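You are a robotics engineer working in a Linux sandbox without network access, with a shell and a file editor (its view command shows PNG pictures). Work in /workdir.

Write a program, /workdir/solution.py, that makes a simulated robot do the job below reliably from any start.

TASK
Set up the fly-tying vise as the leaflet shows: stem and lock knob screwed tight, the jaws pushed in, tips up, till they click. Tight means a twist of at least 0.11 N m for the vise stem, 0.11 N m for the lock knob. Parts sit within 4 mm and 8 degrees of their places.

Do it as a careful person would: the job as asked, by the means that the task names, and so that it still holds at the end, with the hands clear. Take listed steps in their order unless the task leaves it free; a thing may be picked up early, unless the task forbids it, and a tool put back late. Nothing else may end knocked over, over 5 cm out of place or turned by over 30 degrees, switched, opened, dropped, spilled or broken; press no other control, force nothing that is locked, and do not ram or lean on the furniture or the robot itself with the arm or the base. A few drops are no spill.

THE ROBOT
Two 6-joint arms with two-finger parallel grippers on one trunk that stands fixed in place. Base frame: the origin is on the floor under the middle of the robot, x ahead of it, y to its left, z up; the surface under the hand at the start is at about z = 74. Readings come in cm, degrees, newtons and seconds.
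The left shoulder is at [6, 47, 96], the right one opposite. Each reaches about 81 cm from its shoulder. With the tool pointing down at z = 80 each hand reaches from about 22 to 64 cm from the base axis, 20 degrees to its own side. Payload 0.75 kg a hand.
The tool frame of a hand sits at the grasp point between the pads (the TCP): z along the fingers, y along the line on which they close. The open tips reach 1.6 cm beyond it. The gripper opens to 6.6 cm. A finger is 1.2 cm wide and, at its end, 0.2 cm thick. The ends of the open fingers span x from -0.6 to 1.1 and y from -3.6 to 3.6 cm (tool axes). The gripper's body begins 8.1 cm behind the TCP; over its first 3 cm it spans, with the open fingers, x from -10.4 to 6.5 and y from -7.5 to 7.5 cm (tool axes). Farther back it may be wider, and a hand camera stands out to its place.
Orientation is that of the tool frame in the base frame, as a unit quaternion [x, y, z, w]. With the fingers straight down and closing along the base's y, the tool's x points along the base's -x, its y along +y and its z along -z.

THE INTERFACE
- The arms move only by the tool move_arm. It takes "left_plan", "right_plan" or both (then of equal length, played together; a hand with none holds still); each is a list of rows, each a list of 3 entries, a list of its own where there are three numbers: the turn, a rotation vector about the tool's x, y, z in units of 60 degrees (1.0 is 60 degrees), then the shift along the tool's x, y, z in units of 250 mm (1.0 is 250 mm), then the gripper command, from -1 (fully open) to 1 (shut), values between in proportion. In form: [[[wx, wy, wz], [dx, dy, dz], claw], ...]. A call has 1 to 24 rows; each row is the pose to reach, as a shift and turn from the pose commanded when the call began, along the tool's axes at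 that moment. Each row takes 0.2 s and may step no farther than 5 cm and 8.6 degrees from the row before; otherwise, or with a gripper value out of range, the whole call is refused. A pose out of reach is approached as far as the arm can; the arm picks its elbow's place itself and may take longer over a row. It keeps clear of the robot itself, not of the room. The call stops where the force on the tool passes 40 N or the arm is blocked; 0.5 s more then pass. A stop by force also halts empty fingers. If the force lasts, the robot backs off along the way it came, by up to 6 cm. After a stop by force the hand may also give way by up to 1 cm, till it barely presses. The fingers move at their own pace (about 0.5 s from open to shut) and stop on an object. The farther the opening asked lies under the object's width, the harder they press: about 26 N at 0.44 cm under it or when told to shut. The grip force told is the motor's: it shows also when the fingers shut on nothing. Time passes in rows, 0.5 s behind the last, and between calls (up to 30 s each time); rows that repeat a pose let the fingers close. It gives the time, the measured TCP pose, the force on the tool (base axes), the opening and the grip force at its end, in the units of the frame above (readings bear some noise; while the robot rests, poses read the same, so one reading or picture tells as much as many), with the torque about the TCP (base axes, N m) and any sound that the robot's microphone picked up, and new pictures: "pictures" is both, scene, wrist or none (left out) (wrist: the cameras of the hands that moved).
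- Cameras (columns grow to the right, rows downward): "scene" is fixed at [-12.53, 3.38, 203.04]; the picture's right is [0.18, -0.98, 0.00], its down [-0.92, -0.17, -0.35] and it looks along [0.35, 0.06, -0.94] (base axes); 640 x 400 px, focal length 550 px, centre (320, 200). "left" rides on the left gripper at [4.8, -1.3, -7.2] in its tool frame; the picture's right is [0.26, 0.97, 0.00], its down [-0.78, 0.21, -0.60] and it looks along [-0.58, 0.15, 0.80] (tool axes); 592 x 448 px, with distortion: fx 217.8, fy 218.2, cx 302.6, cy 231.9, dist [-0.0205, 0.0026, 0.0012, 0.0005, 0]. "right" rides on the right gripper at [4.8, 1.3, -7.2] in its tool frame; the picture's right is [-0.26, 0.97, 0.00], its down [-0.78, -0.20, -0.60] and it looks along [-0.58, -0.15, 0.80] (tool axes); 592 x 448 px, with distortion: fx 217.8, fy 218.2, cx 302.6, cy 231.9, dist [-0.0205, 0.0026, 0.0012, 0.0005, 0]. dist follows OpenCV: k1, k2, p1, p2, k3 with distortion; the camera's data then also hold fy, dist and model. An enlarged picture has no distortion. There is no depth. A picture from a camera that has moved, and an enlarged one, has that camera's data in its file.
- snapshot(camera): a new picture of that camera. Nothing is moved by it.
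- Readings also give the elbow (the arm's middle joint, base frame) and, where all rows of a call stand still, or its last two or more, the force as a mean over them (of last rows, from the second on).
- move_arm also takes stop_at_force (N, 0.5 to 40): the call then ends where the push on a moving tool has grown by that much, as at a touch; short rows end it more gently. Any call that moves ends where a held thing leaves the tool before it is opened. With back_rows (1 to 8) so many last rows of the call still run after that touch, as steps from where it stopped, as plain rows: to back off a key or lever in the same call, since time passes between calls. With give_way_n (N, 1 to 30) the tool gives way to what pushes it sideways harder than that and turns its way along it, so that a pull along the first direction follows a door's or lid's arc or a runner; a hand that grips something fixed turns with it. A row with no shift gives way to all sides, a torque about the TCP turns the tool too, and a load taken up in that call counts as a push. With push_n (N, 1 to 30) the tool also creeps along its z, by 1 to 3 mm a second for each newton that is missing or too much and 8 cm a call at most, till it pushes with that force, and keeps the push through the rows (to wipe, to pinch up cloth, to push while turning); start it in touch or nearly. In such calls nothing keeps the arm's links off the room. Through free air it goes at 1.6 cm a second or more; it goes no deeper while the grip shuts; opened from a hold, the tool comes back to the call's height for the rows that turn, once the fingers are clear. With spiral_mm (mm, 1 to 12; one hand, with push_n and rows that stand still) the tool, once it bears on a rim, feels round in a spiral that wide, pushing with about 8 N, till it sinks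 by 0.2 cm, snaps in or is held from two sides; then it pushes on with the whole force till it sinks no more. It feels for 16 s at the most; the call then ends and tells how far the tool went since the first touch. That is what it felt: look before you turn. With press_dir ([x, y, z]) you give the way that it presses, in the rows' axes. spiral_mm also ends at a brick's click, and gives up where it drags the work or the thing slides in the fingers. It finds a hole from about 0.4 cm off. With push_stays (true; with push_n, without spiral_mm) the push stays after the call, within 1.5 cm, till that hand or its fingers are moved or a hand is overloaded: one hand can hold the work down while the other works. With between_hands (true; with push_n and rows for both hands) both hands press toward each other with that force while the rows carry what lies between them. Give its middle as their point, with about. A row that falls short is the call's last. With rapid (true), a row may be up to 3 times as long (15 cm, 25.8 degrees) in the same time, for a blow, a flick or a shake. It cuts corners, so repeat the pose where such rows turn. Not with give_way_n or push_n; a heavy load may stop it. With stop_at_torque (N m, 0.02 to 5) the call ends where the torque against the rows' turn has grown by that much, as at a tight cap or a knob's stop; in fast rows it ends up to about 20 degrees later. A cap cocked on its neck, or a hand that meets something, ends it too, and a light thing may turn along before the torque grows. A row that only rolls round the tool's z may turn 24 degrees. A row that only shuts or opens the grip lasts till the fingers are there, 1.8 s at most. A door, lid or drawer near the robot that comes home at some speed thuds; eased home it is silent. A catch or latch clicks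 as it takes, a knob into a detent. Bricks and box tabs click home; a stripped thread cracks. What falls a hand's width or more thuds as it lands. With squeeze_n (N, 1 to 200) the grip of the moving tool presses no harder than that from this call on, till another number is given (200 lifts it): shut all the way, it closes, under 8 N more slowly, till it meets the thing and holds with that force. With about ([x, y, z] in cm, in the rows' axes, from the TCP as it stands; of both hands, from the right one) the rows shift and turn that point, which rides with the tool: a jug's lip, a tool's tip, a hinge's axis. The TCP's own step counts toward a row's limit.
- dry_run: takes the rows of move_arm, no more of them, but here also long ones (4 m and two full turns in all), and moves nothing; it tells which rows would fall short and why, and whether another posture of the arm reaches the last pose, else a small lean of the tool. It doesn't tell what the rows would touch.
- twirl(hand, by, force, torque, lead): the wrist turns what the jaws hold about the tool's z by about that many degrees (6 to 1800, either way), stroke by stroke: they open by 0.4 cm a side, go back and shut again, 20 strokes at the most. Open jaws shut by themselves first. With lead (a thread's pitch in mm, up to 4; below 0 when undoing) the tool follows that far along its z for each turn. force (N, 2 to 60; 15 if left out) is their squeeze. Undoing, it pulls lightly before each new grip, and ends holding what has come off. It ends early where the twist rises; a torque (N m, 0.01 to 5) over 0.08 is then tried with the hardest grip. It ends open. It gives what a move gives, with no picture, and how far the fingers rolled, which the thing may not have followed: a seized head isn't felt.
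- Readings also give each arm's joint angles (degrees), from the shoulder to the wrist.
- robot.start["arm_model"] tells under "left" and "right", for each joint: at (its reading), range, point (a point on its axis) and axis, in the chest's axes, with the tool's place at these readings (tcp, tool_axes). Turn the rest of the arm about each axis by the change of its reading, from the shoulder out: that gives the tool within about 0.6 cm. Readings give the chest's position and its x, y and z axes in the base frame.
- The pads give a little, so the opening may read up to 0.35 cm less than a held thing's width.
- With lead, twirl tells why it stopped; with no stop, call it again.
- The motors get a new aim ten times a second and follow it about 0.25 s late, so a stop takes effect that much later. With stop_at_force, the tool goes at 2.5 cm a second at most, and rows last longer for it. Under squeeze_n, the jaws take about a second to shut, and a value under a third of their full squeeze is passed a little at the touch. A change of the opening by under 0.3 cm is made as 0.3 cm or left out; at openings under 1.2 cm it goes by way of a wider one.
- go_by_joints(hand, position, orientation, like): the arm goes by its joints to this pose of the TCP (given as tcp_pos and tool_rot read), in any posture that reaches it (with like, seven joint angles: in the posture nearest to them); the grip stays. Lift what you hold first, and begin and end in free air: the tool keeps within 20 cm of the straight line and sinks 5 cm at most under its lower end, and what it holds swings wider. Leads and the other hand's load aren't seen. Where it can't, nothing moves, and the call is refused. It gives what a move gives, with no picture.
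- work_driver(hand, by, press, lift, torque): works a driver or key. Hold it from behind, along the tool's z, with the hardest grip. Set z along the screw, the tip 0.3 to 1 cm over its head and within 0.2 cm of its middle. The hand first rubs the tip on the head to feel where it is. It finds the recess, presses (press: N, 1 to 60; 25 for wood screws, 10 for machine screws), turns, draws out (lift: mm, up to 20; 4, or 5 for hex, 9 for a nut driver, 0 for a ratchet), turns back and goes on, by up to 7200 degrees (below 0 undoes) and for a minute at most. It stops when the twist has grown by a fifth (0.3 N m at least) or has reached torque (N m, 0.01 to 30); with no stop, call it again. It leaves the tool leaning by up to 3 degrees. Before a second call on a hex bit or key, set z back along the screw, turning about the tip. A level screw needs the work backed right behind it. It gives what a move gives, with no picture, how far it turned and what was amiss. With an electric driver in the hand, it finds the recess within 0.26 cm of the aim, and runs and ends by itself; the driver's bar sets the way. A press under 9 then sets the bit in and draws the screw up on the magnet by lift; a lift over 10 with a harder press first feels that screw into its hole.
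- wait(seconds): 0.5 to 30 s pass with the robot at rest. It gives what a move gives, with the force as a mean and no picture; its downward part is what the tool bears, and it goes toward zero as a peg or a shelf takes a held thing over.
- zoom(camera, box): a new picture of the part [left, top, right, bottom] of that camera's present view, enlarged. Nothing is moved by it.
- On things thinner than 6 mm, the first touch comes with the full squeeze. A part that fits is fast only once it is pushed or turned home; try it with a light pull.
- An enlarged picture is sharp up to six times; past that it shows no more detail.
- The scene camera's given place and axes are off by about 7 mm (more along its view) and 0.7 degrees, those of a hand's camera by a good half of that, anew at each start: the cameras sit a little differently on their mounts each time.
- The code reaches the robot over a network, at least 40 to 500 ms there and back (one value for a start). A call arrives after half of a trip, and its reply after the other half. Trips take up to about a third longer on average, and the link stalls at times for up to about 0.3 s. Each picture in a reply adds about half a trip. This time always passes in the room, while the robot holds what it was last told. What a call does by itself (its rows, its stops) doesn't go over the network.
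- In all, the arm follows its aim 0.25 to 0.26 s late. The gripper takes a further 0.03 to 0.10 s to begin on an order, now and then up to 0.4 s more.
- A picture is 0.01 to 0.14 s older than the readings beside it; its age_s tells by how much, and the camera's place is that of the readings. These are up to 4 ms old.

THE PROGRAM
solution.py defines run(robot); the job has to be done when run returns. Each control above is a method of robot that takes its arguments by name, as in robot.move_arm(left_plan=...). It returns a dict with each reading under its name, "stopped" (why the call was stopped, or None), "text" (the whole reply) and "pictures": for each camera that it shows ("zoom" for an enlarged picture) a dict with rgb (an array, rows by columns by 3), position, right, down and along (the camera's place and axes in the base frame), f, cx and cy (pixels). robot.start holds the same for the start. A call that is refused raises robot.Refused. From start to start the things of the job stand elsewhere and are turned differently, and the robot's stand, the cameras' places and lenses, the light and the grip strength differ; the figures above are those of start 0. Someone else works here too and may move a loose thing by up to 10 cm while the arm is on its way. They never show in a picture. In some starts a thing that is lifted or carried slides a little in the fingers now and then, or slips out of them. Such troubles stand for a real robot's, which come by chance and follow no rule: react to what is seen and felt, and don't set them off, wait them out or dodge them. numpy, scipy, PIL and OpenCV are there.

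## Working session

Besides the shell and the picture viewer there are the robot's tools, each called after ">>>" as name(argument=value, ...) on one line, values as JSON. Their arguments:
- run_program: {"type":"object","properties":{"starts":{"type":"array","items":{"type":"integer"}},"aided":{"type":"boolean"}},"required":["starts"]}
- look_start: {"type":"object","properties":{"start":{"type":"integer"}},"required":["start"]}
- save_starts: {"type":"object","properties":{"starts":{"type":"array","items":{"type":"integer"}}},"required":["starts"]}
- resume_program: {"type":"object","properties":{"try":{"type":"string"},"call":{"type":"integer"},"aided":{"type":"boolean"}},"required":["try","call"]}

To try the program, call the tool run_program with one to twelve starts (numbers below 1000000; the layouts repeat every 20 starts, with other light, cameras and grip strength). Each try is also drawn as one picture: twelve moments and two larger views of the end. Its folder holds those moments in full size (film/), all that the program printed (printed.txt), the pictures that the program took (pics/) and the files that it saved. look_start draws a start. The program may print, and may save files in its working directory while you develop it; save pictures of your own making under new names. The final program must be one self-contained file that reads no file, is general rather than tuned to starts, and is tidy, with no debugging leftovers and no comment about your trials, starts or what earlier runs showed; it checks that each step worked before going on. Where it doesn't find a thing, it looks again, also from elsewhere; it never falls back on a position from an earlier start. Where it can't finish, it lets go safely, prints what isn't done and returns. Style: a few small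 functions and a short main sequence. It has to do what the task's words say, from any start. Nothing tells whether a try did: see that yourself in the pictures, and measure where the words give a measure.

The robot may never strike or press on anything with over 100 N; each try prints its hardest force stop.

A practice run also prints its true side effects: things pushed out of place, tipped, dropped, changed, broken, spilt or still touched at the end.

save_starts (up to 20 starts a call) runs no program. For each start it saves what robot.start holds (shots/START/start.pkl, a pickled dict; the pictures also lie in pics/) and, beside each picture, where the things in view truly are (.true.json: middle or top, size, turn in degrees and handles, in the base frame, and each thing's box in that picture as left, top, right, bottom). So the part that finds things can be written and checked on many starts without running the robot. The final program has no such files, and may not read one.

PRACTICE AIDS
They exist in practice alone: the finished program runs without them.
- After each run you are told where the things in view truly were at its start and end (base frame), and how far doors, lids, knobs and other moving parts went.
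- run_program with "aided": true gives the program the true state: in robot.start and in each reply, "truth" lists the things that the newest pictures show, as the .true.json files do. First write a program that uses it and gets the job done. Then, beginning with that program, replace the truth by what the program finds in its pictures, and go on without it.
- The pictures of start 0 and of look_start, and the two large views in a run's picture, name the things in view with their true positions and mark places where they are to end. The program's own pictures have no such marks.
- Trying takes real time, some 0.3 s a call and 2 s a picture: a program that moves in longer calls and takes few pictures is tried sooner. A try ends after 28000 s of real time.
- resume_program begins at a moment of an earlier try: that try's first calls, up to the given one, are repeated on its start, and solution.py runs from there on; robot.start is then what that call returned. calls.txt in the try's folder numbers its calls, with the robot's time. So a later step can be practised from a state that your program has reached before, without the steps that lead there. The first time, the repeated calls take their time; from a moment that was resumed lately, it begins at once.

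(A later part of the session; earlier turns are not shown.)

View /workdir/v/sc2.png

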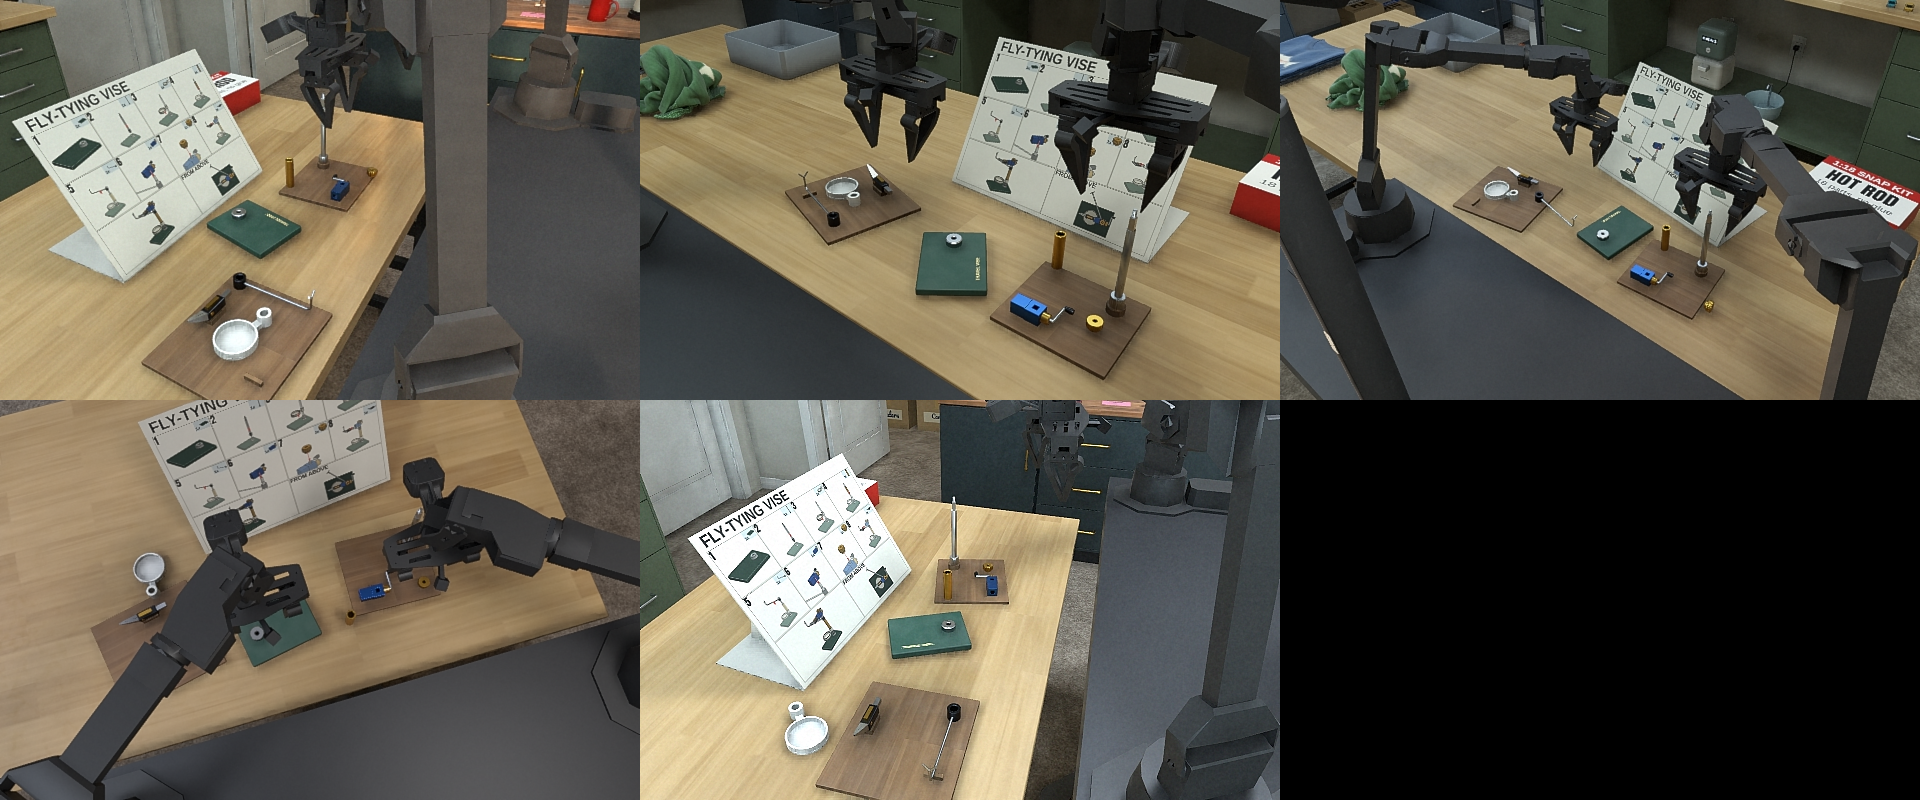

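View /workdir/v/sc3.png

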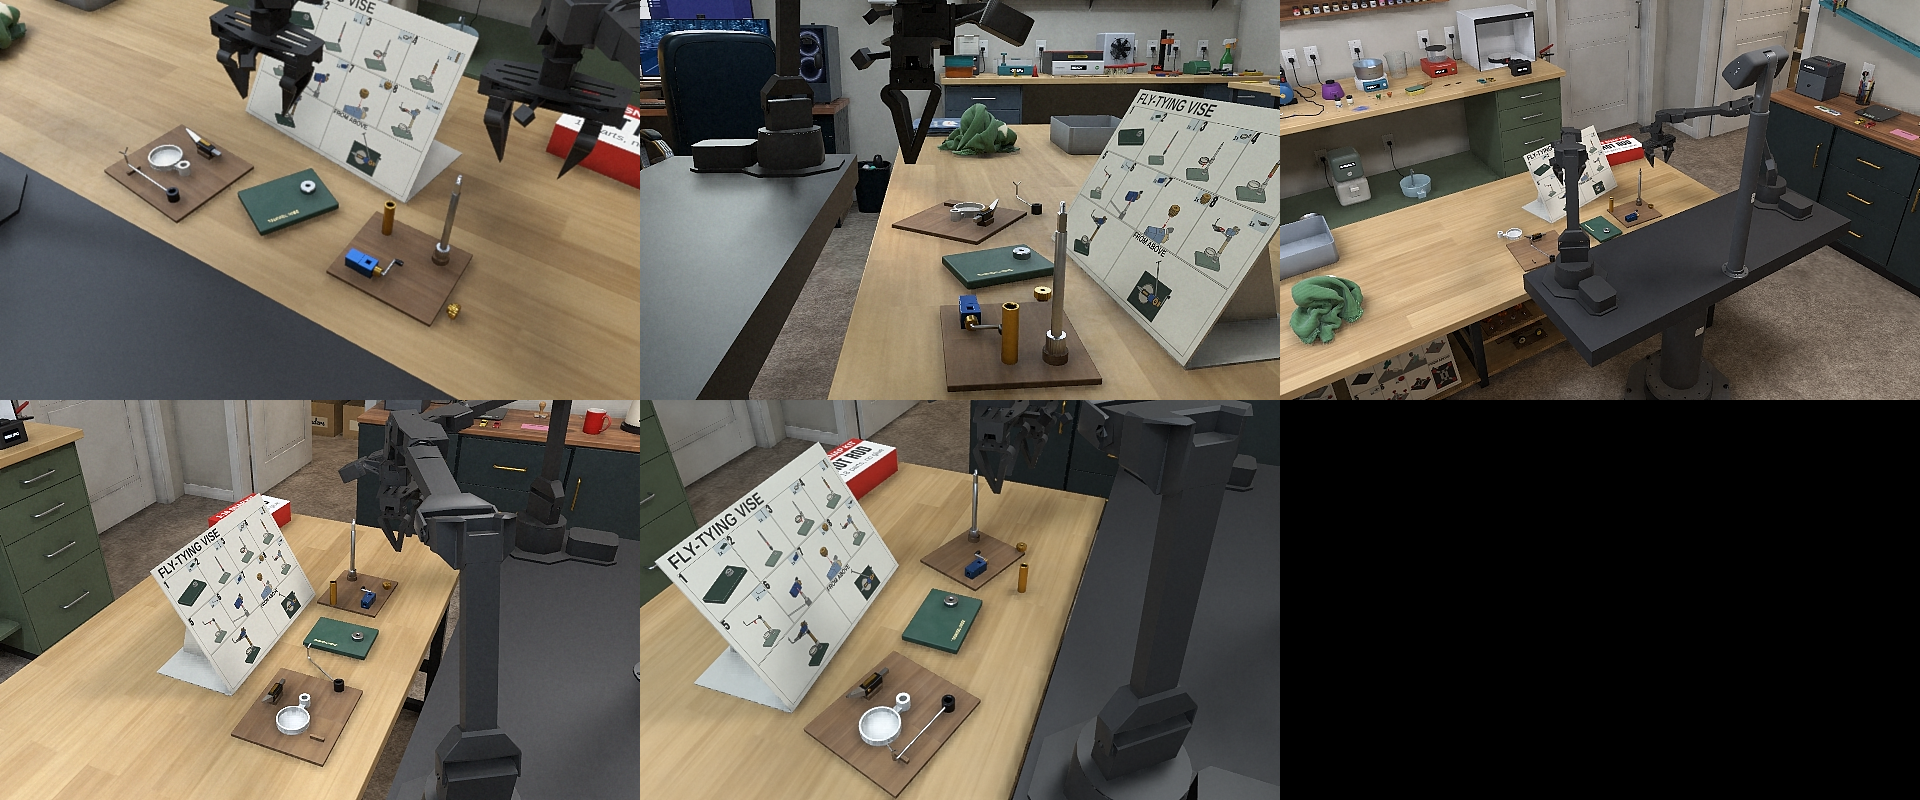

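```bash
cd /workdir; python3 -c "
import json,pickle
T={}
for s in range(20):
    T[s]={}
    for c in ('scene','left','right'):
        for t in json.load(open(f'shots/{s}/pics/000_{c}.true.json'))['things']: T[s][t['name']]=t
for n in ['vise pedestal','clippings dish','spacer sleeve','bobbin cradle','rotary head','vise stem','lock knob','vise jaws','leaflet']:
    print(n)
    print(' | '.join('%d: %s %d %d'%(s,' '.join(map(str,T[s][n]['centre'])),T[s][n]['yaw'],T[s][n]['tilt']) for s in range(20) if n in T[s]))
print({n for s in T for n in T[s]})
"
cat > solution.py <<'E'
import numpy as np
from PIL import Image
def run(robot):
    p=robot.start['pictures']['scene']
    r=robot.zoom(camera='scene',box=[110,75,335,280])
    print(r['text'], r['pictures']['zoom']['rgb'].shape, {k:v for k,v in r['pictures']['zoom'].items() if k!='rgb'})
    for b in ([130,90,230,170],[200,85,300,165],[140,150,240,230],[220,130,320,210],[170,190,270,270],[250,165,330,235]):
        r=robot.zoom(camera='scene',box=b)
        print(r['pictures']['zoom']['rgb'].shape)
E
```

```text
vise pedestal
0: 41.8 15.5 75.4 6 0 | 1: 40.5 14.0 75.4 -98 0 | 2: 43.8 4.7 75.4 170 0 | 3: 43.1 12.0 75.4 69 0 | 4: 40.6 4.7 75.4 167 0 | 5: 45.2 12.2 75.4 -1 0 | 6: 37.7 10.6 75.4 -14 0 | 7: 40.3 18.3 75.4 -11 0 | 8: 38.9 6.0 75.4 -148 0 | 9: 52.4 16.7 75.4 -74 0 | 10: 49.7 12.7 75.4 -14 0 | 11: 42.4 6.3 75.4 36 0 | 12: 43.2 12.6 75.4 172 0 | 13: 35.5 14.6 75.4 100 0 | 14: 47.9 12.7 75.4 -153 0 | 15: 41.3 9.4 75.4 -31 0 | 16: 45.1 11.5 75.4 19 0 | 17: 36.3 16.0 75.4 -178 0 | 18: 42.7 1.1 75.4 -178 0 | 19: 41.1 16.8 75.4 -89 0
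clippings dish
0: 31.7 41.0 75.8 -59 0 | 1: 37.4 36.7 75.8 117 0 | 2: 36.0 31.4 75.8 -68 0 | 3: 38.7 38.4 75.8 -82 0 | 4: 42.6 31.1 75.8 -61 0 | 5: 44.3 41.1 75.8 -80 0 | 6: 38.5 37.8 75.8 -104 0 | 7: 31.6 43.1 75.8 31 0 | 8: 36.4 32.7 75.8 -76 0 | 9: 39.1 46.8 75.8 -75 0 | 10: 36.4 36.1 75.8 -108 0 | 11: 45.9 35.7 75.8 -107 0 | 12: 36.3 43.9 75.8 -79 0 | 13: 52.6 36.4 75.4 179 5 | 14: 58.9 40.0 75.0 -42 0 | 15: 37.7 33.6 75.8 -97 0 | 16: 41.6 38.3 75.8 -125 0 | 17: 53.7 48.2 75.0 66 0 | 18: 41.1 28.3 75.8 -90 0 | 19: 40.3 41.9 75.8 -105 0
spacer sleeve
0: 45.4 0.1 74.9 92 90 | 1: 34.5 0.9 77.2 -72 0 | 2: 50.4 -8.6 75.3 -78 97 | 3: 42.5 1.3 75.7 6 75 | 4: 32.1 -6.3 74.9 -92 90 | 5: 51.3 -1.2 78.0 -99 0 | 6: 42.3 -7.4 78.0 61 0 | 7: 34.5 -8.5 78.0 -75 0 | 8: 44.7 -10.3 78.0 -94 0 | 9: 36.3 -6.1 78.0 104 0 | 10: 50.8 -3.7 78.0 -38 0 | 11: 51.8 -7.7 78.0 -108 0 | 12: 45.7 0.4 78.0 -108 0 | 13: 32.6 0.4 77.2 41 0 | 14: 48.0 -0.4 78.0 -150 0 | 15: 43.9 -8.9 78.0 -92 0 | 16: 42.9 -15.2 78.0 -6 0 | 17: 44.9 4.7 78.0 -106 0 | 18: 50.2 -11.7 78.0 12 0 | 19: 29.8 1.6 77.2 3 0
bobbin cradle
0: 43.2 32.5 76.5 -161 8 | 1: 52.6 26.3 76.1 100 4 | 2: 31.1 27.6 77.2 -68 0 | 3: 46.1 26.3 76.5 179 8 | 4: 38.2 26.7 77.2 -61 0 | 5: 38.7 38.4 77.2 -80 0 | 6: 32.3 37.6 77.2 -104 0 | 7: 36.2 34.1 76.9 175 4 | 8: 31.0 29.6 77.2 -76 0 | 9: 50.3 32.9 76.1 -165 4 | 10: 36.9 27.5 76.9 0 4 | 11: 39.7 35.9 77.2 -107 0 | 12: 39.6 28.6 76.5 82 8 | 13: 32.4 36.9 77.2 -78 0 | 14: 36.9 37.4 77.2 -88 0 | 15: 31.5 32.7 77.2 -97 0 | 16: 55.7 46.9 76.1 -81 4 | 17: 34.9 43.8 76.9 -171 4 | 18: 41.5 14.1 76.5 144 8 | 19: 34.1 41.8 77.2 -105 0
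rotary head
0: 30.9 -1.3 75.9 76 90 | 1: 37.0 -6.9 75.9 77 90 | 2: 36.4 -12.3 75.9 82 90 | 3: 35.2 -7.8 75.9 79 90 | 4: 40.9 -11.3 75.9 76 90 | 5: 40.9 -6.3 75.9 71 90 | 6: 35.9 -11.3 75.9 75 90 | 7: 36.5 -1.3 75.9 78 90 | 8: 36.9 -11.6 75.9 69 90 | 9: 41.0 -5.1 75.9 101 90 | 10: 40.9 -6.3 75.9 74 90 | 11: 40.9 -11.3 75.9 71 90 | 12: 36.5 -2.5 75.9 77 90 | 13: 37.8 -6.9 75.9 77 90 | 14: 41.3 -7.0 75.9 90 90 | 15: 36.2 -10.5 75.9 71 90 | 16: 40.6 -7.2 75.9 77 90 | 17: 36.0 0.1 75.9 69 90 | 18: 43.2 -16.5 75.9 75 90 | 19: 41.2 -1.5 75.9 59 90
vise stem
0: 38.0 -9.5 83.8 -90 0 | 1: 44.5 -14.8 83.8 -88 0 | 2: 44.8 -19.2 83.8 -81 0 | 3: 42.4 -15.8 83.8 -89 0 | 4: 48.0 -19.5 83.8 -90 0 | 5: 48.0 -14.5 83.8 -90 0 | 6: 43.0 -19.5 83.8 -90 0 | 7: 43.4 -9.7 83.8 -92 0 | 8: 43.4 -20.2 83.8 -94 0 | 9: 50.0 -11.1 83.8 -75 0 | 10: 48.0 -14.5 83.8 -90 0 | 11: 48.0 -19.5 83.8 -90 0 | 12: 44.4 -10.0 83.8 -85 0 | 13: 44.7 -15.3 83.8 -92 0 | 14: 50.3 -13.0 83.8 -75 0 | 15: 43.1 -18.9 83.8 -92 0 | 16: 47.9 -15.2 83.8 -89 0 | 17: 42.7 -8.4 83.8 -93 0 | 18: 50.1 -24.9 83.8 -92 0 | 19: 45.1 -11.6 83.8 -110 0
lock knob
0: 37.4 -19.4 74.7 163 0 | 1: 45.1 -1.4 75.5 -99 0 | 2: 42.1 -10.3 75.5 -179 0 | 3: 33.5 -17.0 75.5 -89 0 | 4: 39.0 -24.5 75.0 75 31 | 5: 41.1 -19.5 74.9 84 10 | 6: 36.6 -21.1 75.5 7 0 | 7: 35.6 -14.9 75.2 175 90 | 8: 29.8 -6.1 74.7 -168 0 | 9: 42.4 -12.9 75.5 91 0 | 10: 36.4 -15.4 75.5 -55 0 | 11: 42.9 -18.6 75.5 57 0 | 12: 37.2 -16.1 75.2 7 90 | 13: 35.7 -16.0 75.5 -92 0 | 14: 42.4 -13.8 75.5 -58 0 | 15: 34.8 -24.4 75.2 -6 90 | 16: 49.8 0.8 74.7 -19 0 | 17: 37.5 -10.9 75.5 -93 0 | 18: 39.8 -24.0 75.5 -17 0 | 19: 33.5 -11.4 75.5 -157 0
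vise jaws
0: 38.3 42.2 77.2 98 90 | 1: 44.2 41.6 77.2 77 90 | 2: 42.7 31.6 77.2 103 90 | 3: 45.2 36.9 77.2 74 90 | 4: 49.1 32.1 77.2 110 90 | 5: 50.9 39.9 77.2 91 90 | 6: 44.0 34.0 77.2 67 90 | 7: 42.9 41.3 77.2 75 90 | 8: 43.0 31.9 77.2 95 90 | 9: 45.7 46.1 77.2 87 90 | 10: 42.9 35.3 77.2 56 90 | 11: 51.2 31.7 77.2 64 90 | 12: 42.9 42.8 77.2 76 90 | 13: 44.5 38.9 77.2 88 90 | 14: 49.1 37.2 77.2 83 90 | 15: 43.5 30.5 77.2 74 90 | 16: 45.4 32.8 77.2 37 90 | 17: 44.0 41.8 77.2 77 90 | 18: 47.3 26.0 77.2 75 90 | 19: 45.7 38.0 77.2 66 90
leaflet
0: 62.1 16.3 87.3 -88 0 | 1: 66.6 13.6 87.3 -90 0 | 2: 67.1 5.9 87.3 -95 0 | 3: 66.8 18.8 87.3 -94 0 | 4: 71.0 0.0 87.3 -89 0 | 5: 68.1 4.5 87.3 -92 0 | 6: 63.3 4.3 87.3 -90 0 | 7: 64.6 15.3 87.3 -81 0 | 8: 64.8 3.2 87.3 -96 0 | 9: 71.8 16.1 87.3 -90 0 | 10: 70.3 13.4 87.3 -92 0 | 11: 72.2 1.8 87.3 -92 0 | 12: 67.1 10.6 87.3 -100 0 | 13: 66.4 5.1 87.3 -83 0 | 15: 65.3 10.7 87.3 -100 0 | 16: 68.3 4.9 87.3 -83 0 | 17: 66.0 11.9 87.3 -76 0 | 18: 65.8 6.6 87.3 -90 0 | 19: 65.9 25.0 87.3 -88 0
{'vise jaws', 'clippings dish', 'spacer sleeve', 'vise stem', 'vise jaws board', 'vise stem board', 'lock knob', 'rotary head', 'vise pedestal', 'bobbin cradle', 'leaflet'}
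```

>>> run_program(starts=[6])

```text
start 6: the program ran to its end; ended at 2 s after 7 calls; force stops 0; side effects: none; picture: runs/002_start6/film.png
truly, at the start (base frame, cm): vise pedestal middle [37.7, 10.6, 75.4], turned -14.0 degrees; clippings dish middle [38.5, 37.8, 75.8], turned -104.0 degrees; spacer sleeve middle [42.3, -7.4, 78.0], turned 61.0 degrees; bobbin cradle middle [32.3, 37.6, 77.2], turned -104.0 degrees; rotary head middle [35.9, -11.3, 75.9], turned 75.0 degrees; vise stem middle [43.0, -19.5, 83.8], turned -90.0 degrees; lock knob middle [36.6, -21.1, 75.5], turned 7.0 degrees; vise jaws middle [44.0, 34.0, 77.2], turned 67.0 degrees; vise stem board middle [39.0, -14.5, 75.0], turned -90.0 degrees; leaflet middle [63.3, 4.3, 87.3], turned -90.0 degrees; vise jaws board middle [38.3, 36.0, 74.9], turned -104.0 degrees
truly, at the end (base frame, cm): vise pedestal middle [37.7, 10.6, 75.4], turned -14.0 degrees; clippings dish middle [38.5, 37.8, 75.8], turned -104.0 degrees; spacer sleeve middle [42.3, -7.4, 78.0], turned 61.0 degrees; bobbin cradle middle [32.3, 37.6, 77.2], turned -104.0 degrees; rotary head middle [35.9, -11.3, 75.9], turned 75.0 degrees; vise stem middle [43.0, -19.5, 83.8], turned -90.0 degrees; lock knob middle [36.6, -21.1, 75.5], turned 7.0 degrees; vise jaws middle [44.0, 34.0, 77.2], turned 67.0 degrees; vise stem board middle [39.0, -14.5, 75.0], turned -90.0 degrees; leaflet middle [63.3, 4.3, 87.3], turned -90.0 degrees; vise jaws board middle [38.3, 36.0, 74.9], turned -104.0 degrees
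1.95 times; it has an f, cx and cy of its own (400, 640, 3) {'position': array([  3.55,  86.89, 110.36]), 'right': array([-0.899, -0.438,  0.   ]), 'down': array([-0.1299,  0.2667, -0.955 ]), 'along': array([ 0.4182, -0.8585, -0.2967]), 'f': 1072.2, 'cx': 510.2, 'cy': 243.9, 'age_s': 0.109}
(400, 640, 3)
(400, 640, 3)
(400, 640, 3)
(400, 640, 3)
(400, 640, 3)
(400, 640, 3)
```

```bash
cd /workdir; ls -R runs | head -50; cat runs/002_start6/calls.txt; python3 -c "
from PIL import Image
import glob
fs=sorted(glob.glob('runs/002_start6/pics/*zoom*.png'))
im=Image.new('RGB',(1920,800))
for i,f in enumerate(fs[1:]):
    im.paste(Image.open(f),((i%3)*640,(i//3)*400))
im.save('v/a.png')
"
```

```text
runs:
002_start6

runs/002_start6:
calls.txt
film
film.png
pics
printed.txt
solution.py

runs/002_start6/film:
00_0s.png
01_0s.png
02_0s.png
03_0s.png
04_0s.png
05_0s.png
06_2s.png
07_2s.png
08_2s.png
09_2s.png
10_2s.png
11_2s.png

runs/002_start6/pics:
000_left.json
000_left.png
000_right.json
000_right.png
000_scene.json
000_scene.png
001_zoom.json
001_zoom.png
002_zoom.json
002_zoom.png
003_zoom.json
003_zoom.png
004_zoom.json
004_zoom.png
005_zoom.json
005_zoom.png
006_zoom.json
006_zoom.png
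007_zoom.json
007_zoom.png
1 0.1 s zoom
2 0.4 s zoom
3 0.7 s zoom
4 1.0 s zoom
5 1.3 s zoom
6 1.6 s zoom
7 1.9 s zoom
```

View /workdir/v/a.png

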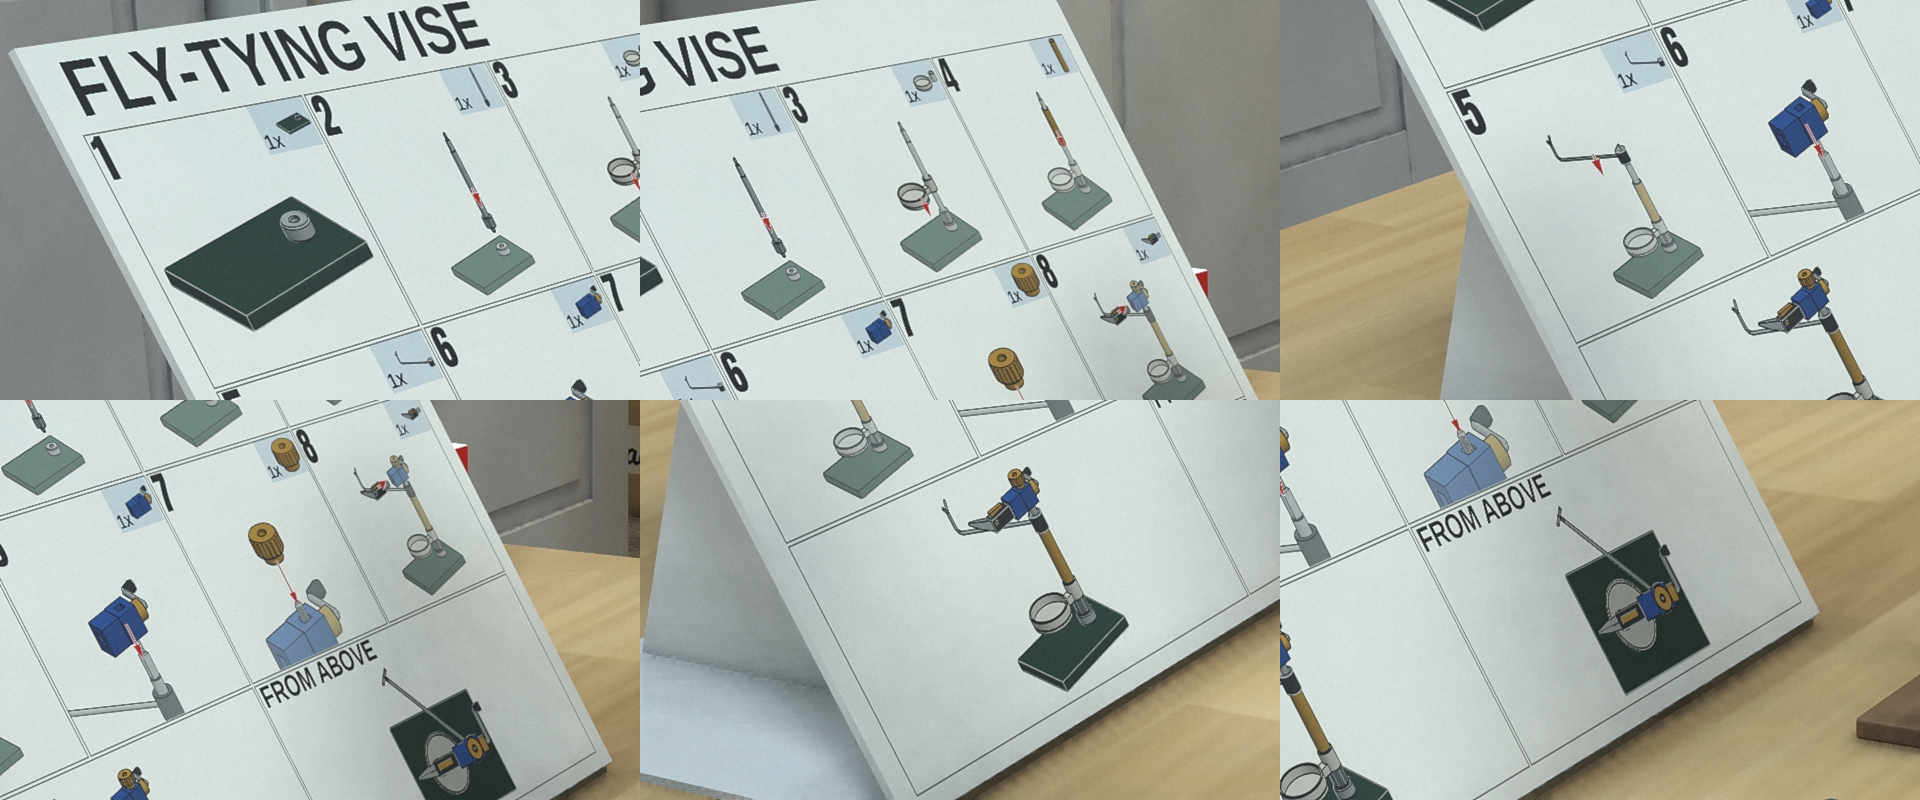

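View /workdir/runs/002_start6/film.png

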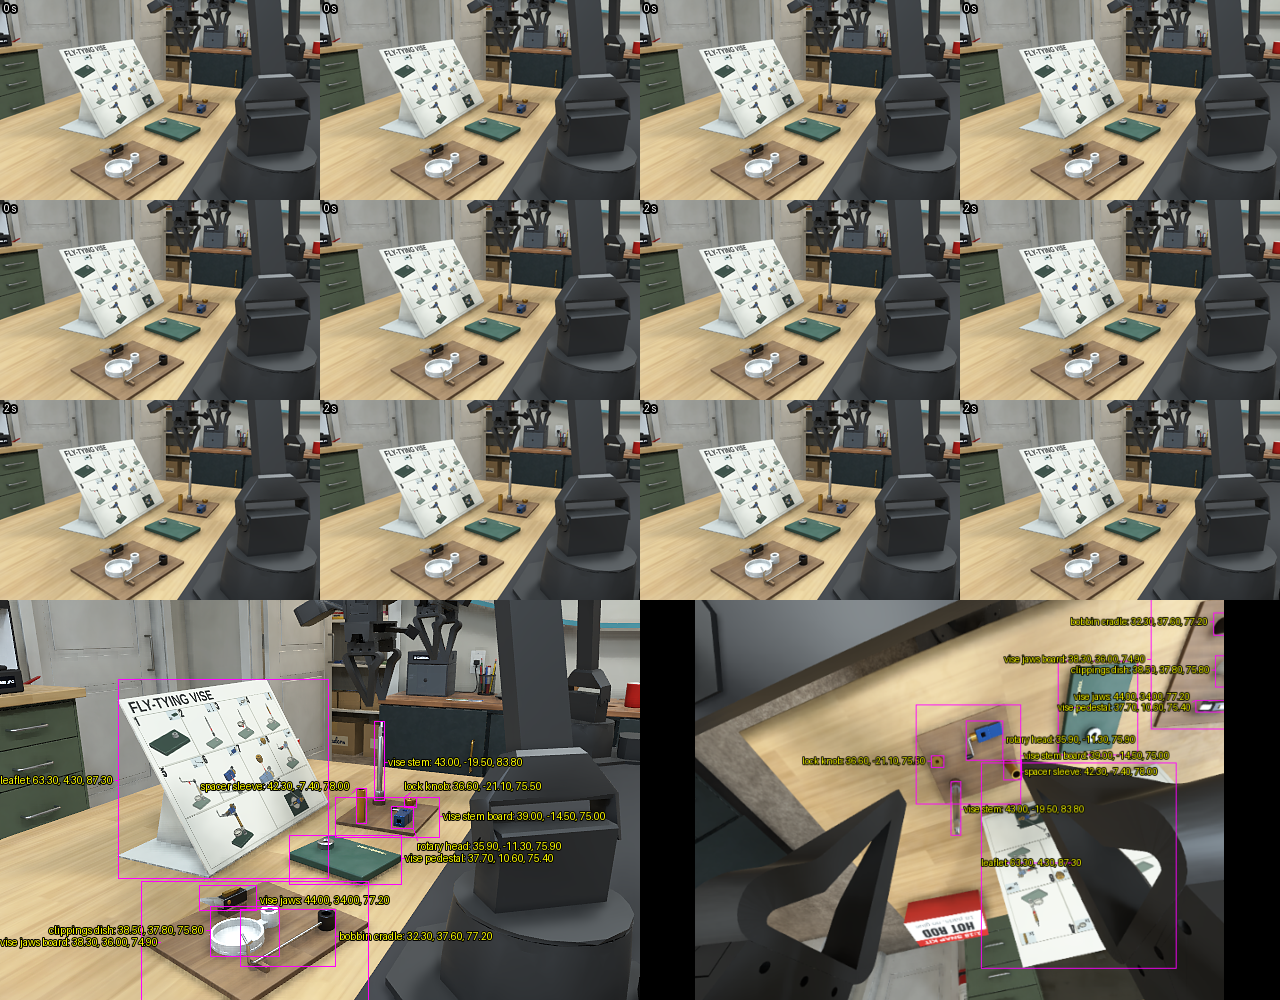

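```bash
cd /workdir; mkdir -p src exp; cat > src/base0.py <<'E'
import pickle, time
import numpy as np, cv2
from scipy.spatial.transform import Rotation as Rot
np.set_printoptions(precision=2, suppress=True, linewidth=160)
LOG=[]
def unit(v):
    v=np.asarray(v,float); return v/np.linalg.norm(v)
def rv(v): return Rot.from_rotvec(v).as_matrix()
def rz(d): return rv([0,0,np.radians(d)])
DOWN=np.diag([-1.,1,-1])
CAMP={'left':np.array([4.8,-1.3,-7.2]),'right':np.array([4.8,1.3,-7.2])}
class Arm:
    def __init__(s,robot,name):
        s.robot=robot; s.name=name; s.take(robot.start); s.cp=s.p.copy(); s.cR=s.R.copy(); s.claw=-1
    def take(s,r):
        s.r=r
        s.p=np.array(r[s.name+'_tcp_pos'],float); s.R=Rot.from_quat(r[s.name+'_tool_rot']).as_matrix()
        s.q=np.array(r[s.name+'_joint angles']); s.f=np.array(r[s.name+'_contact_force']); s.tq=np.array(r[s.name+'_wrist_torque']); s.gap=r[s.name+'_finger_gap']
    def go(s,p=None,R=None,claw=None,step=3.,astep=7.,hold=0,**kw):
        p=s.cp if p is None else np.array(p,float); R=s.cR if R is None else R
        if claw is not None: s.claw=claw
        while True:
            d=s.cR.T@(p-s.cp); w=Rot.from_matrix(s.cR.T@R).as_rotvec()
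            n=max(1,int(np.ceil(max(np.linalg.norm(d)/step,np.degrees(np.linalg.norm(w))/astep))))
            m=min(n,24-hold)
            rows=[[list(w*(i+1)/n/np.radians(60)),list(d*(i+1)/n/25),s.claw] for i in range(m)]
            if m==n: rows+=[rows[-1]]*hold
            r=s.robot.move_arm(**{s.name+'_plan':rows},**kw)
            s.cp=s.cp+s.cR@d*m/n; s.cR=s.cR@rv(w*m/n); s.take(r)
            if r['stopped']:
                print('stopped',r['stopped']); s.cp=s.p.copy(); s.cR=s.R.copy(); return r
            if m==n: return r
    def err(s):
        return s.p-s.cp, np.degrees(Rot.from_matrix(s.R@s.cR.T).as_rotvec())
def project(c,P):
    d=np.atleast_2d(P)-c['position']; z=d@c['along']
    return np.c_[c['cx']+c['f']*(d@c['right'])/z, c['cy']+c['f']*(d@c['down'])/z]
def tool_R(az,tilt,roll=0):
    """tool z tilted from straight down towards azimuth az"""
    return rz(az)@rv([0,-np.radians(tilt),0])@DOWN@rz(roll)
def things(r): return {t['name']:t for t in r['truth']} if isinstance(r['truth'],list) else {t['name']:t for t in r['truth']['things']}
def keep(tag,r):
    LOG.append((tag,r))
def dump():
    pickle.dump(LOG,open('log.pkl','wb'))
def camof(a):
    c=a.robot.start['pictures'][a.name]; R0=Rot.from_quat(a.robot.start[a.name+'_tool_rot']).as_matrix(); p0=np.array(a.robot.start[a.name+'_tcp_pos'])
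    o=dict(c); o['position']=a.p+a.R@R0.T@(c['position']-p0)
    for k in ('right','down','along'): o[k]=a.R@R0.T@c[k]
    return o
def zoom_at(a,P,k,tag):
    c=camof(a); u,v=project(c,P)[0]; w,h=592/k/2,448/k/2
    u=np.clip(u,w,592-w); v=np.clip(v,h,448-h)
    r=a.robot.zoom(camera=a.name,box=[float(u-w),float(v-h),float(u+w),float(v+h)]); keep(tag,dict(r,arm=a.r)); return r
def look(a,P,az,tilt,dist,roll=0):
    R=tool_R(az,tilt,roll)
    ray=unit([-0.2,0,1.0])
    a.go(np.array(P)-R@(CAMP[a.name]+ray*dist),R,hold=1)
    print('look',P,az,tilt,'err',*a.err(),a.q,a.f)
E
cat > exp/survey1.py <<'E'
def run(robot):
    import os
    print(os.getcwd(), os.listdir('.'), os.path.exists('/workdir/src'))
    keep('start',robot.start)
    T=things(robot.start)
    L=Arm(robot,'left'); R=Arm(robot,'right')
    print(robot.start['truth'])
    R.go([30,-28,108],DOWN); print(R.r['text']); print({k:v for k,v in R.r.items() if k!='text'})
    lf=np.array(T['leaflet']['centre'])
    for dy,dz in ((10,6),(-10,6),(10,-6),(-10,-7)):
        P=lf+[-3+dz*0.55,dy,dz]
        look(L,P,0 if dy>0 else -10,45,24)
        zoom_at(L,P,1.8,'leaf')
    zoom_at(L,lf+[-8.5,-10,-9],4,'leaf')
    L.go([35,25,100],DOWN)
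    ped=np.array(T['vise pedestal']['centre'])
    for n,k in (('vise pedestal',2),('clippings dish',2.5),('vise jaws',2.5),('bobbin cradle',1.8)):
        P=np.array(T[n]['centre'])
        look(L,P,0,0,17); zoom_at(L,P,k,n)
        look(L,P,-20,45,19); zoom_at(L,P,k,n)
        L.go(L.cp+[0,0,5])
    L.go([30,35,105],DOWN)
    for n,k in (('rotary head',3),('lock knob',4),('spacer sleeve',3)):
        P=np.array(T[n]['centre'])
        look(R,P,0,0,28); zoom_at(R,P,k*1.4,n)
    P=np.array(T['vise stem']['centre'])+[0,0,8]
    look(R,P,0,0,15); zoom_at(R,P,4,'stem')
    R.go([25,-25,103],tool_R(20,30))
    look(R,P,30,60,15); zoom_at(R,P,4,'stem'); zoom_at(R,P-[0,0,8],1,'stem'); zoom_at(R,P-[0,0,15],5,'stem')
    zoom_at(R,T['rotary head']['centre'],4,'head'); zoom_at(R,T['lock knob']['centre'],5,'knob')
    dump()
E
cat src/base0.py exp/survey1.py > solution.py
cat > sheet.py <<'E'
import sys,glob
from PIL import Image, ImageDraw
def sheet(fs,out,cols=3,scale=1.0):
    ims=[Image.open(f).convert('RGB') for f in fs]
    w=int(max(i.width for i in ims)*scale); h=int(max(i.height for i in ims)*scale)
    rows=(len(ims)+cols-1)//cols
    S=Image.new('RGB',(w*min(cols,len(ims)),h*rows))
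    for k,(i,f) in enumerate(zip(ims,fs)):
        i=i.resize((int(i.width*scale),int(i.height*scale)),Image.LANCZOS)
        ImageDraw.Draw(i).text((3,3),f.split('/')[-1],fill=(255,0,255))
        S.paste(i,((k%cols)*w,(k//cols)*h))
    S.save(out)
if __name__=='__main__':
    sheet(sys.argv[4:],sys.argv[1],int(sys.argv[2]),float(sys.argv[3]))
E
```

```text
(no output)
```

>>> run_program(starts=[6], aided=true)

```text
start 6: the program ran to its end; ended at 60 s after 47 calls; force stops 0; side effects: none; picture: runs/003_start6/film.png
truly, at the start (base frame, cm): vise pedestal middle [37.7, 10.6, 75.4], turned -14.0 degrees; clippings dish middle [38.5, 37.8, 75.8], turned -104.0 degrees; spacer sleeve middle [42.3, -7.4, 78.0], turned 61.0 degrees; bobbin cradle middle [32.3, 37.6, 77.2], turned -104.0 degrees; rotary head middle [35.9, -11.3, 75.9], turned 75.0 degrees; vise stem middle [43.0, -19.5, 83.8], turned -90.0 degrees; lock knob middle [36.6, -21.1, 75.5], turned 7.0 degrees; vise jaws middle [44.0, 34.0, 77.2], turned 67.0 degrees; vise stem board middle [39.0, -14.5, 75.0], turned -90.0 degrees; leaflet middle [63.3, 4.3, 87.3], turned -90.0 degrees; vise jaws board middle [38.3, 36.0, 74.9], turned -104.0 degrees
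truly, at the end (base frame, cm): vise pedestal middle [37.7, 10.6, 75.4], turned -14.0 degrees; clippings dish middle [38.5, 37.8, 75.8], turned -104.0 degrees; spacer sleeve middle [42.3, -7.4, 78.0], turned 61.0 degrees; bobbin cradle middle [32.3, 37.6, 77.2], turned -104.0 degrees; rotary head middle [35.9, -11.3, 75.9], turned 75.0 degrees; vise stem middle [43.0, -19.5, 83.8], turned -90.0 degrees; lock knob middle [36.6, -21.1, 75.5], turned 7.0 degrees; vise jaws middle [44.0, 34.0, 77.2], turned 67.0 degrees; vise stem board middle [39.0, -14.5, 75.0], turned -90.0 degrees; vise jaws board middle [38.3, 36.0, 74.9], turned -104.0 degrees; leaflet middle [63.3, 4.3, 87.3], turned -90.0 degrees
 stem board', 'centre': [39.0, -14.5, 75.0], 'size': [18.0, 16.0, 2.0], 'yaw': -90.0, 'tilt': 0, 'foot_top_z': [74.0, 76.0]}, {'name': 'vise jaws board', 'centre': [38.3, 36.0, 74.9], 'size': [21.0, 19.0, 1.8], 'yaw': -104.0, 'tilt': 0, 'foot_top_z': [74.0, 75.8]}], 'pictures': {}}
look [63.6 14.3 93.3] 0 45 err [-0.19 -0.24 -0.15] [-0.12  0.59 -0.3 ] [ 44.6  18.3   0.   78.5 -36.8  54.3  58.5] [ 1.  -1.3  0.7]
look [63.6 -5.7 93.3] -10 45 err [ 0.25  2.07 -0.07] [0.26 0.33 1.66] [ 54.   55.2   0.   13.6 -30.9  78.5  42.7] [-0.6  0.4  0.3]
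look [57.  14.3 81.3] 0 45 err [-0.44  1.67 -0.5 ] [-0.14  0.18  0.94] [ 50.1  16.    0.  107.6 -57.7  40.2  91.6] [ 1.9 -2.   0.2]
look [56.45 -5.7  80.3 ] -10 45 err [0.01 2.24 0.08] [ 0.01 -0.06  1.56] [ 60.7  38.6   0.   70.  -46.5  50.5  76.2] [-1.3  3.5 -0.4]
look [37.7 10.6 75.4] 0 0 err [-0.5   2.23  0.16] [-0.23  0.23  1.03] [45.  29.5  0.  88.8  0.4 61.8 45.8] [-2.   3.1  0.4]
look [37.7 10.6 75.4] -20 45 err [-0.12  1.52 -0.11] [-0.27 -0.39  1.23] [ 66.3  14.2   0.  133.9 -94.   31.7 132.2] [ 1.4 -1.1 -1.2]
look [38.5 37.8 75.8] 0 0 err [-1.38  1.37 -0.15] [-0.92 -0.11  1.03] [ 10.8   8.8   0.  122.1   1.2  48.8  10.9] [-2.2 -0.1  0.2]
look [38.5 37.8 75.8] -20 45 err [1.52 0.39 0.05] [ 1.37 12.67  5.73] [  5.9  -9.5   0.  156.1  77.6   6.6 -83.2] [ 2.2 -1.   0.2]
look [44.  34.  77.2] 0 0 err [ 1.8   2.53 -3.23] [ 1.26 12.98  6.43] [11.5 32.1  0.  88.7  2.2 72.2 17. ] [-3.2  0.1  0.7]
look [44.  34.  77.2] -20 45 err [ 1.89  1.07 -1.54] [ 1.35 13.3   6.04] [ 12.    1.1   0.  143.5  40.6   4.8 -40.6] [ 2.8 -1.  -1.8]
look [32.3 37.6 77.2] 0 0 err [ 1.7   0.82 -0.49] [ 1.15 12.75  5.63] [ 12.4  10.5   0.  118.2   2.5  64.   16.7] [-2.9  0.5 -1.6]
look [32.3 37.6 77.2] -20 45 err [ 1.98 -0.07  1.34] [ 0.8  12.81  6.24] [ 12.  -30.    0.  163.8  13.   14.1 -12.3] [ 1.9 -1.9  0.1]
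look [ 35.9 -11.3  75.9] 0 0 err [-0.15 -0.18  0.1 ] [-0.11  0.23 -0.11] [49.6 19.4  0.  82.3  0.1 78.6 49.6] [-1.8 -1.9  0.7]
look [ 36.6 -21.1  75.5] 0 0 err [ 0.12  0.29 -0.22] [-0.23  0.46 -0.11] [39.6  9.1  0.  98.7  0.1 72.7 39.7] [ 1.7  2.3 -0.1]
look [42.3 -7.4 78. ] 0 0 err [ 0.11 -0.23 -0.14] [-0.11  0.23 -0.11] [46.8 35.6  0.  52.2  0.1 92.5 46.8] [-2.9 -3.6 -1.5]
look [ 43.  -19.5  91.8] 0 0 err [ 0.02  0.22 -0.68] [-0.34  0.8  -0.23] [34.1 23.5  0.  71.3  0.2 86.1 34.4] [2.8 1.8 1.1]
look [ 43.  -19.5  91.8] 30 60 err [-0.09  0.16  0.54] [ 0.92 -0.05  0.22] [  40.   -11.2    0.   140.6 -139.2   12.6  145.4] [ 0.4 -0.1  0.8]
```

```bash
cd /workdir; ls runs/003_start6 runs/003_start6/pics | tr '\n' ' '; head -c 300 runs/003_start6/printed.txt; echo; grep -v truth runs/003_start6/printed.txt | sed -n 3,22p | cut -c1-600; f=(runs/003_start6/pics/*zoom*.png); python3 sheet.py v/a.png 3 1 ${f[@]:0:5};  python3 sheet.py v/b.png 3 1 ${f[@]:5:9};  python3 sheet.py v/c.png 3 1 ${f[@]:14:9}
```

```text
runs/003_start6: calls.txt film film.png log.pkl pics printed.txt solution.py  runs/003_start6/pics: 000_left.json 000_left.png 000_right.json 000_right.png 000_scene.json 000_scene.png 003_zoom.json 003_zoom.png 006_zoom.json 006_zoom.png 008_zoom.json 008_zoom.png 011_zoom.json 011_zoom.png 012_zoom.json 012_zoom.png 016_zoom.json 016_zoom.png 018_zoom.json 018_zoom.png 022_zoom.json 022_zoom.png 024_zoom.json 024_zoom.png 028_zoom.json 028_zoom.png 030_zoom.json 030_zoom.png 034_zoom.json 034_zoom.png 036_zoom.json 036_zoom.png 041_zoom.json 041_zoom.png 043_zoom.json 043_zoom.png 046_zoom.json 046_zoom.png 048_zoom.json 048_zoom.png 052_zoom.json 052_zoom.png 053_zoom.json 053_zoom.png 054_zoom.json 054_zoom.png 055_zoom.json 055_zoom.png 056_zoom.json 056_zoom.png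 /workdir/runs/003_start6 ['.link', 'solution.py', 'printed.txt', 'pics'] True
[{'name': 'vise pedestal', 'centre': [37.7, 10.6, 75.4], 'size': [15.0, 11.0, 2.8], 'yaw': -14.0, 'tilt': 0, 'foot_top_z': [74.0, 76.8]}, {'name': 'clippings dish', 'centre': [38.5, 37.8, 75.8], 'size': [9.7, 6.4, 2.0], 'y
time_s: 1.6
left_tcp_pos: [33.69, 11.04, 101.61]
left_tool_rot: [0.001, 1.0, 0.01, -0.005]
left_contact_force: [1.4, -1.4, 1.2]
left_wrist_torque: [0.01, 0.01, 0.0]
left_finger_gap: 6.6
left_grip_force: 0.1
left_joint angles: [52.5, 19.9, 0.0, 71.2, -0.2, 90.1, 52.3]
left_elbow: [15.61, 34.39, 122.21]
right_tcp_pos: [29.98, -27.79, 107.86]
right_tool_rot: [0.002, 1.0, 0.001, 0.001]
right_contact_force: [1.3, 2.5, -0.2]
right_wrist_torque: [0.01, -0.04, -0.04]
right_finger_gap: 6.6
right_grip_force: 0.0
right_joint angles: [38.7, -9.9, 0.0, 97.5, 0.1, 92.3, 38.8]
right_elbow: [6.61, -46.48, 126.6]
right joints allow a turn about the tool's z of: [130.0, -210.0]
chest position: [0.01, -0.01, 96.0]
chest axes: [[1.0, 0.0, 0.0], [0.0, 1.0, 0.0], [0.0, 0.0, 1.0]]
```

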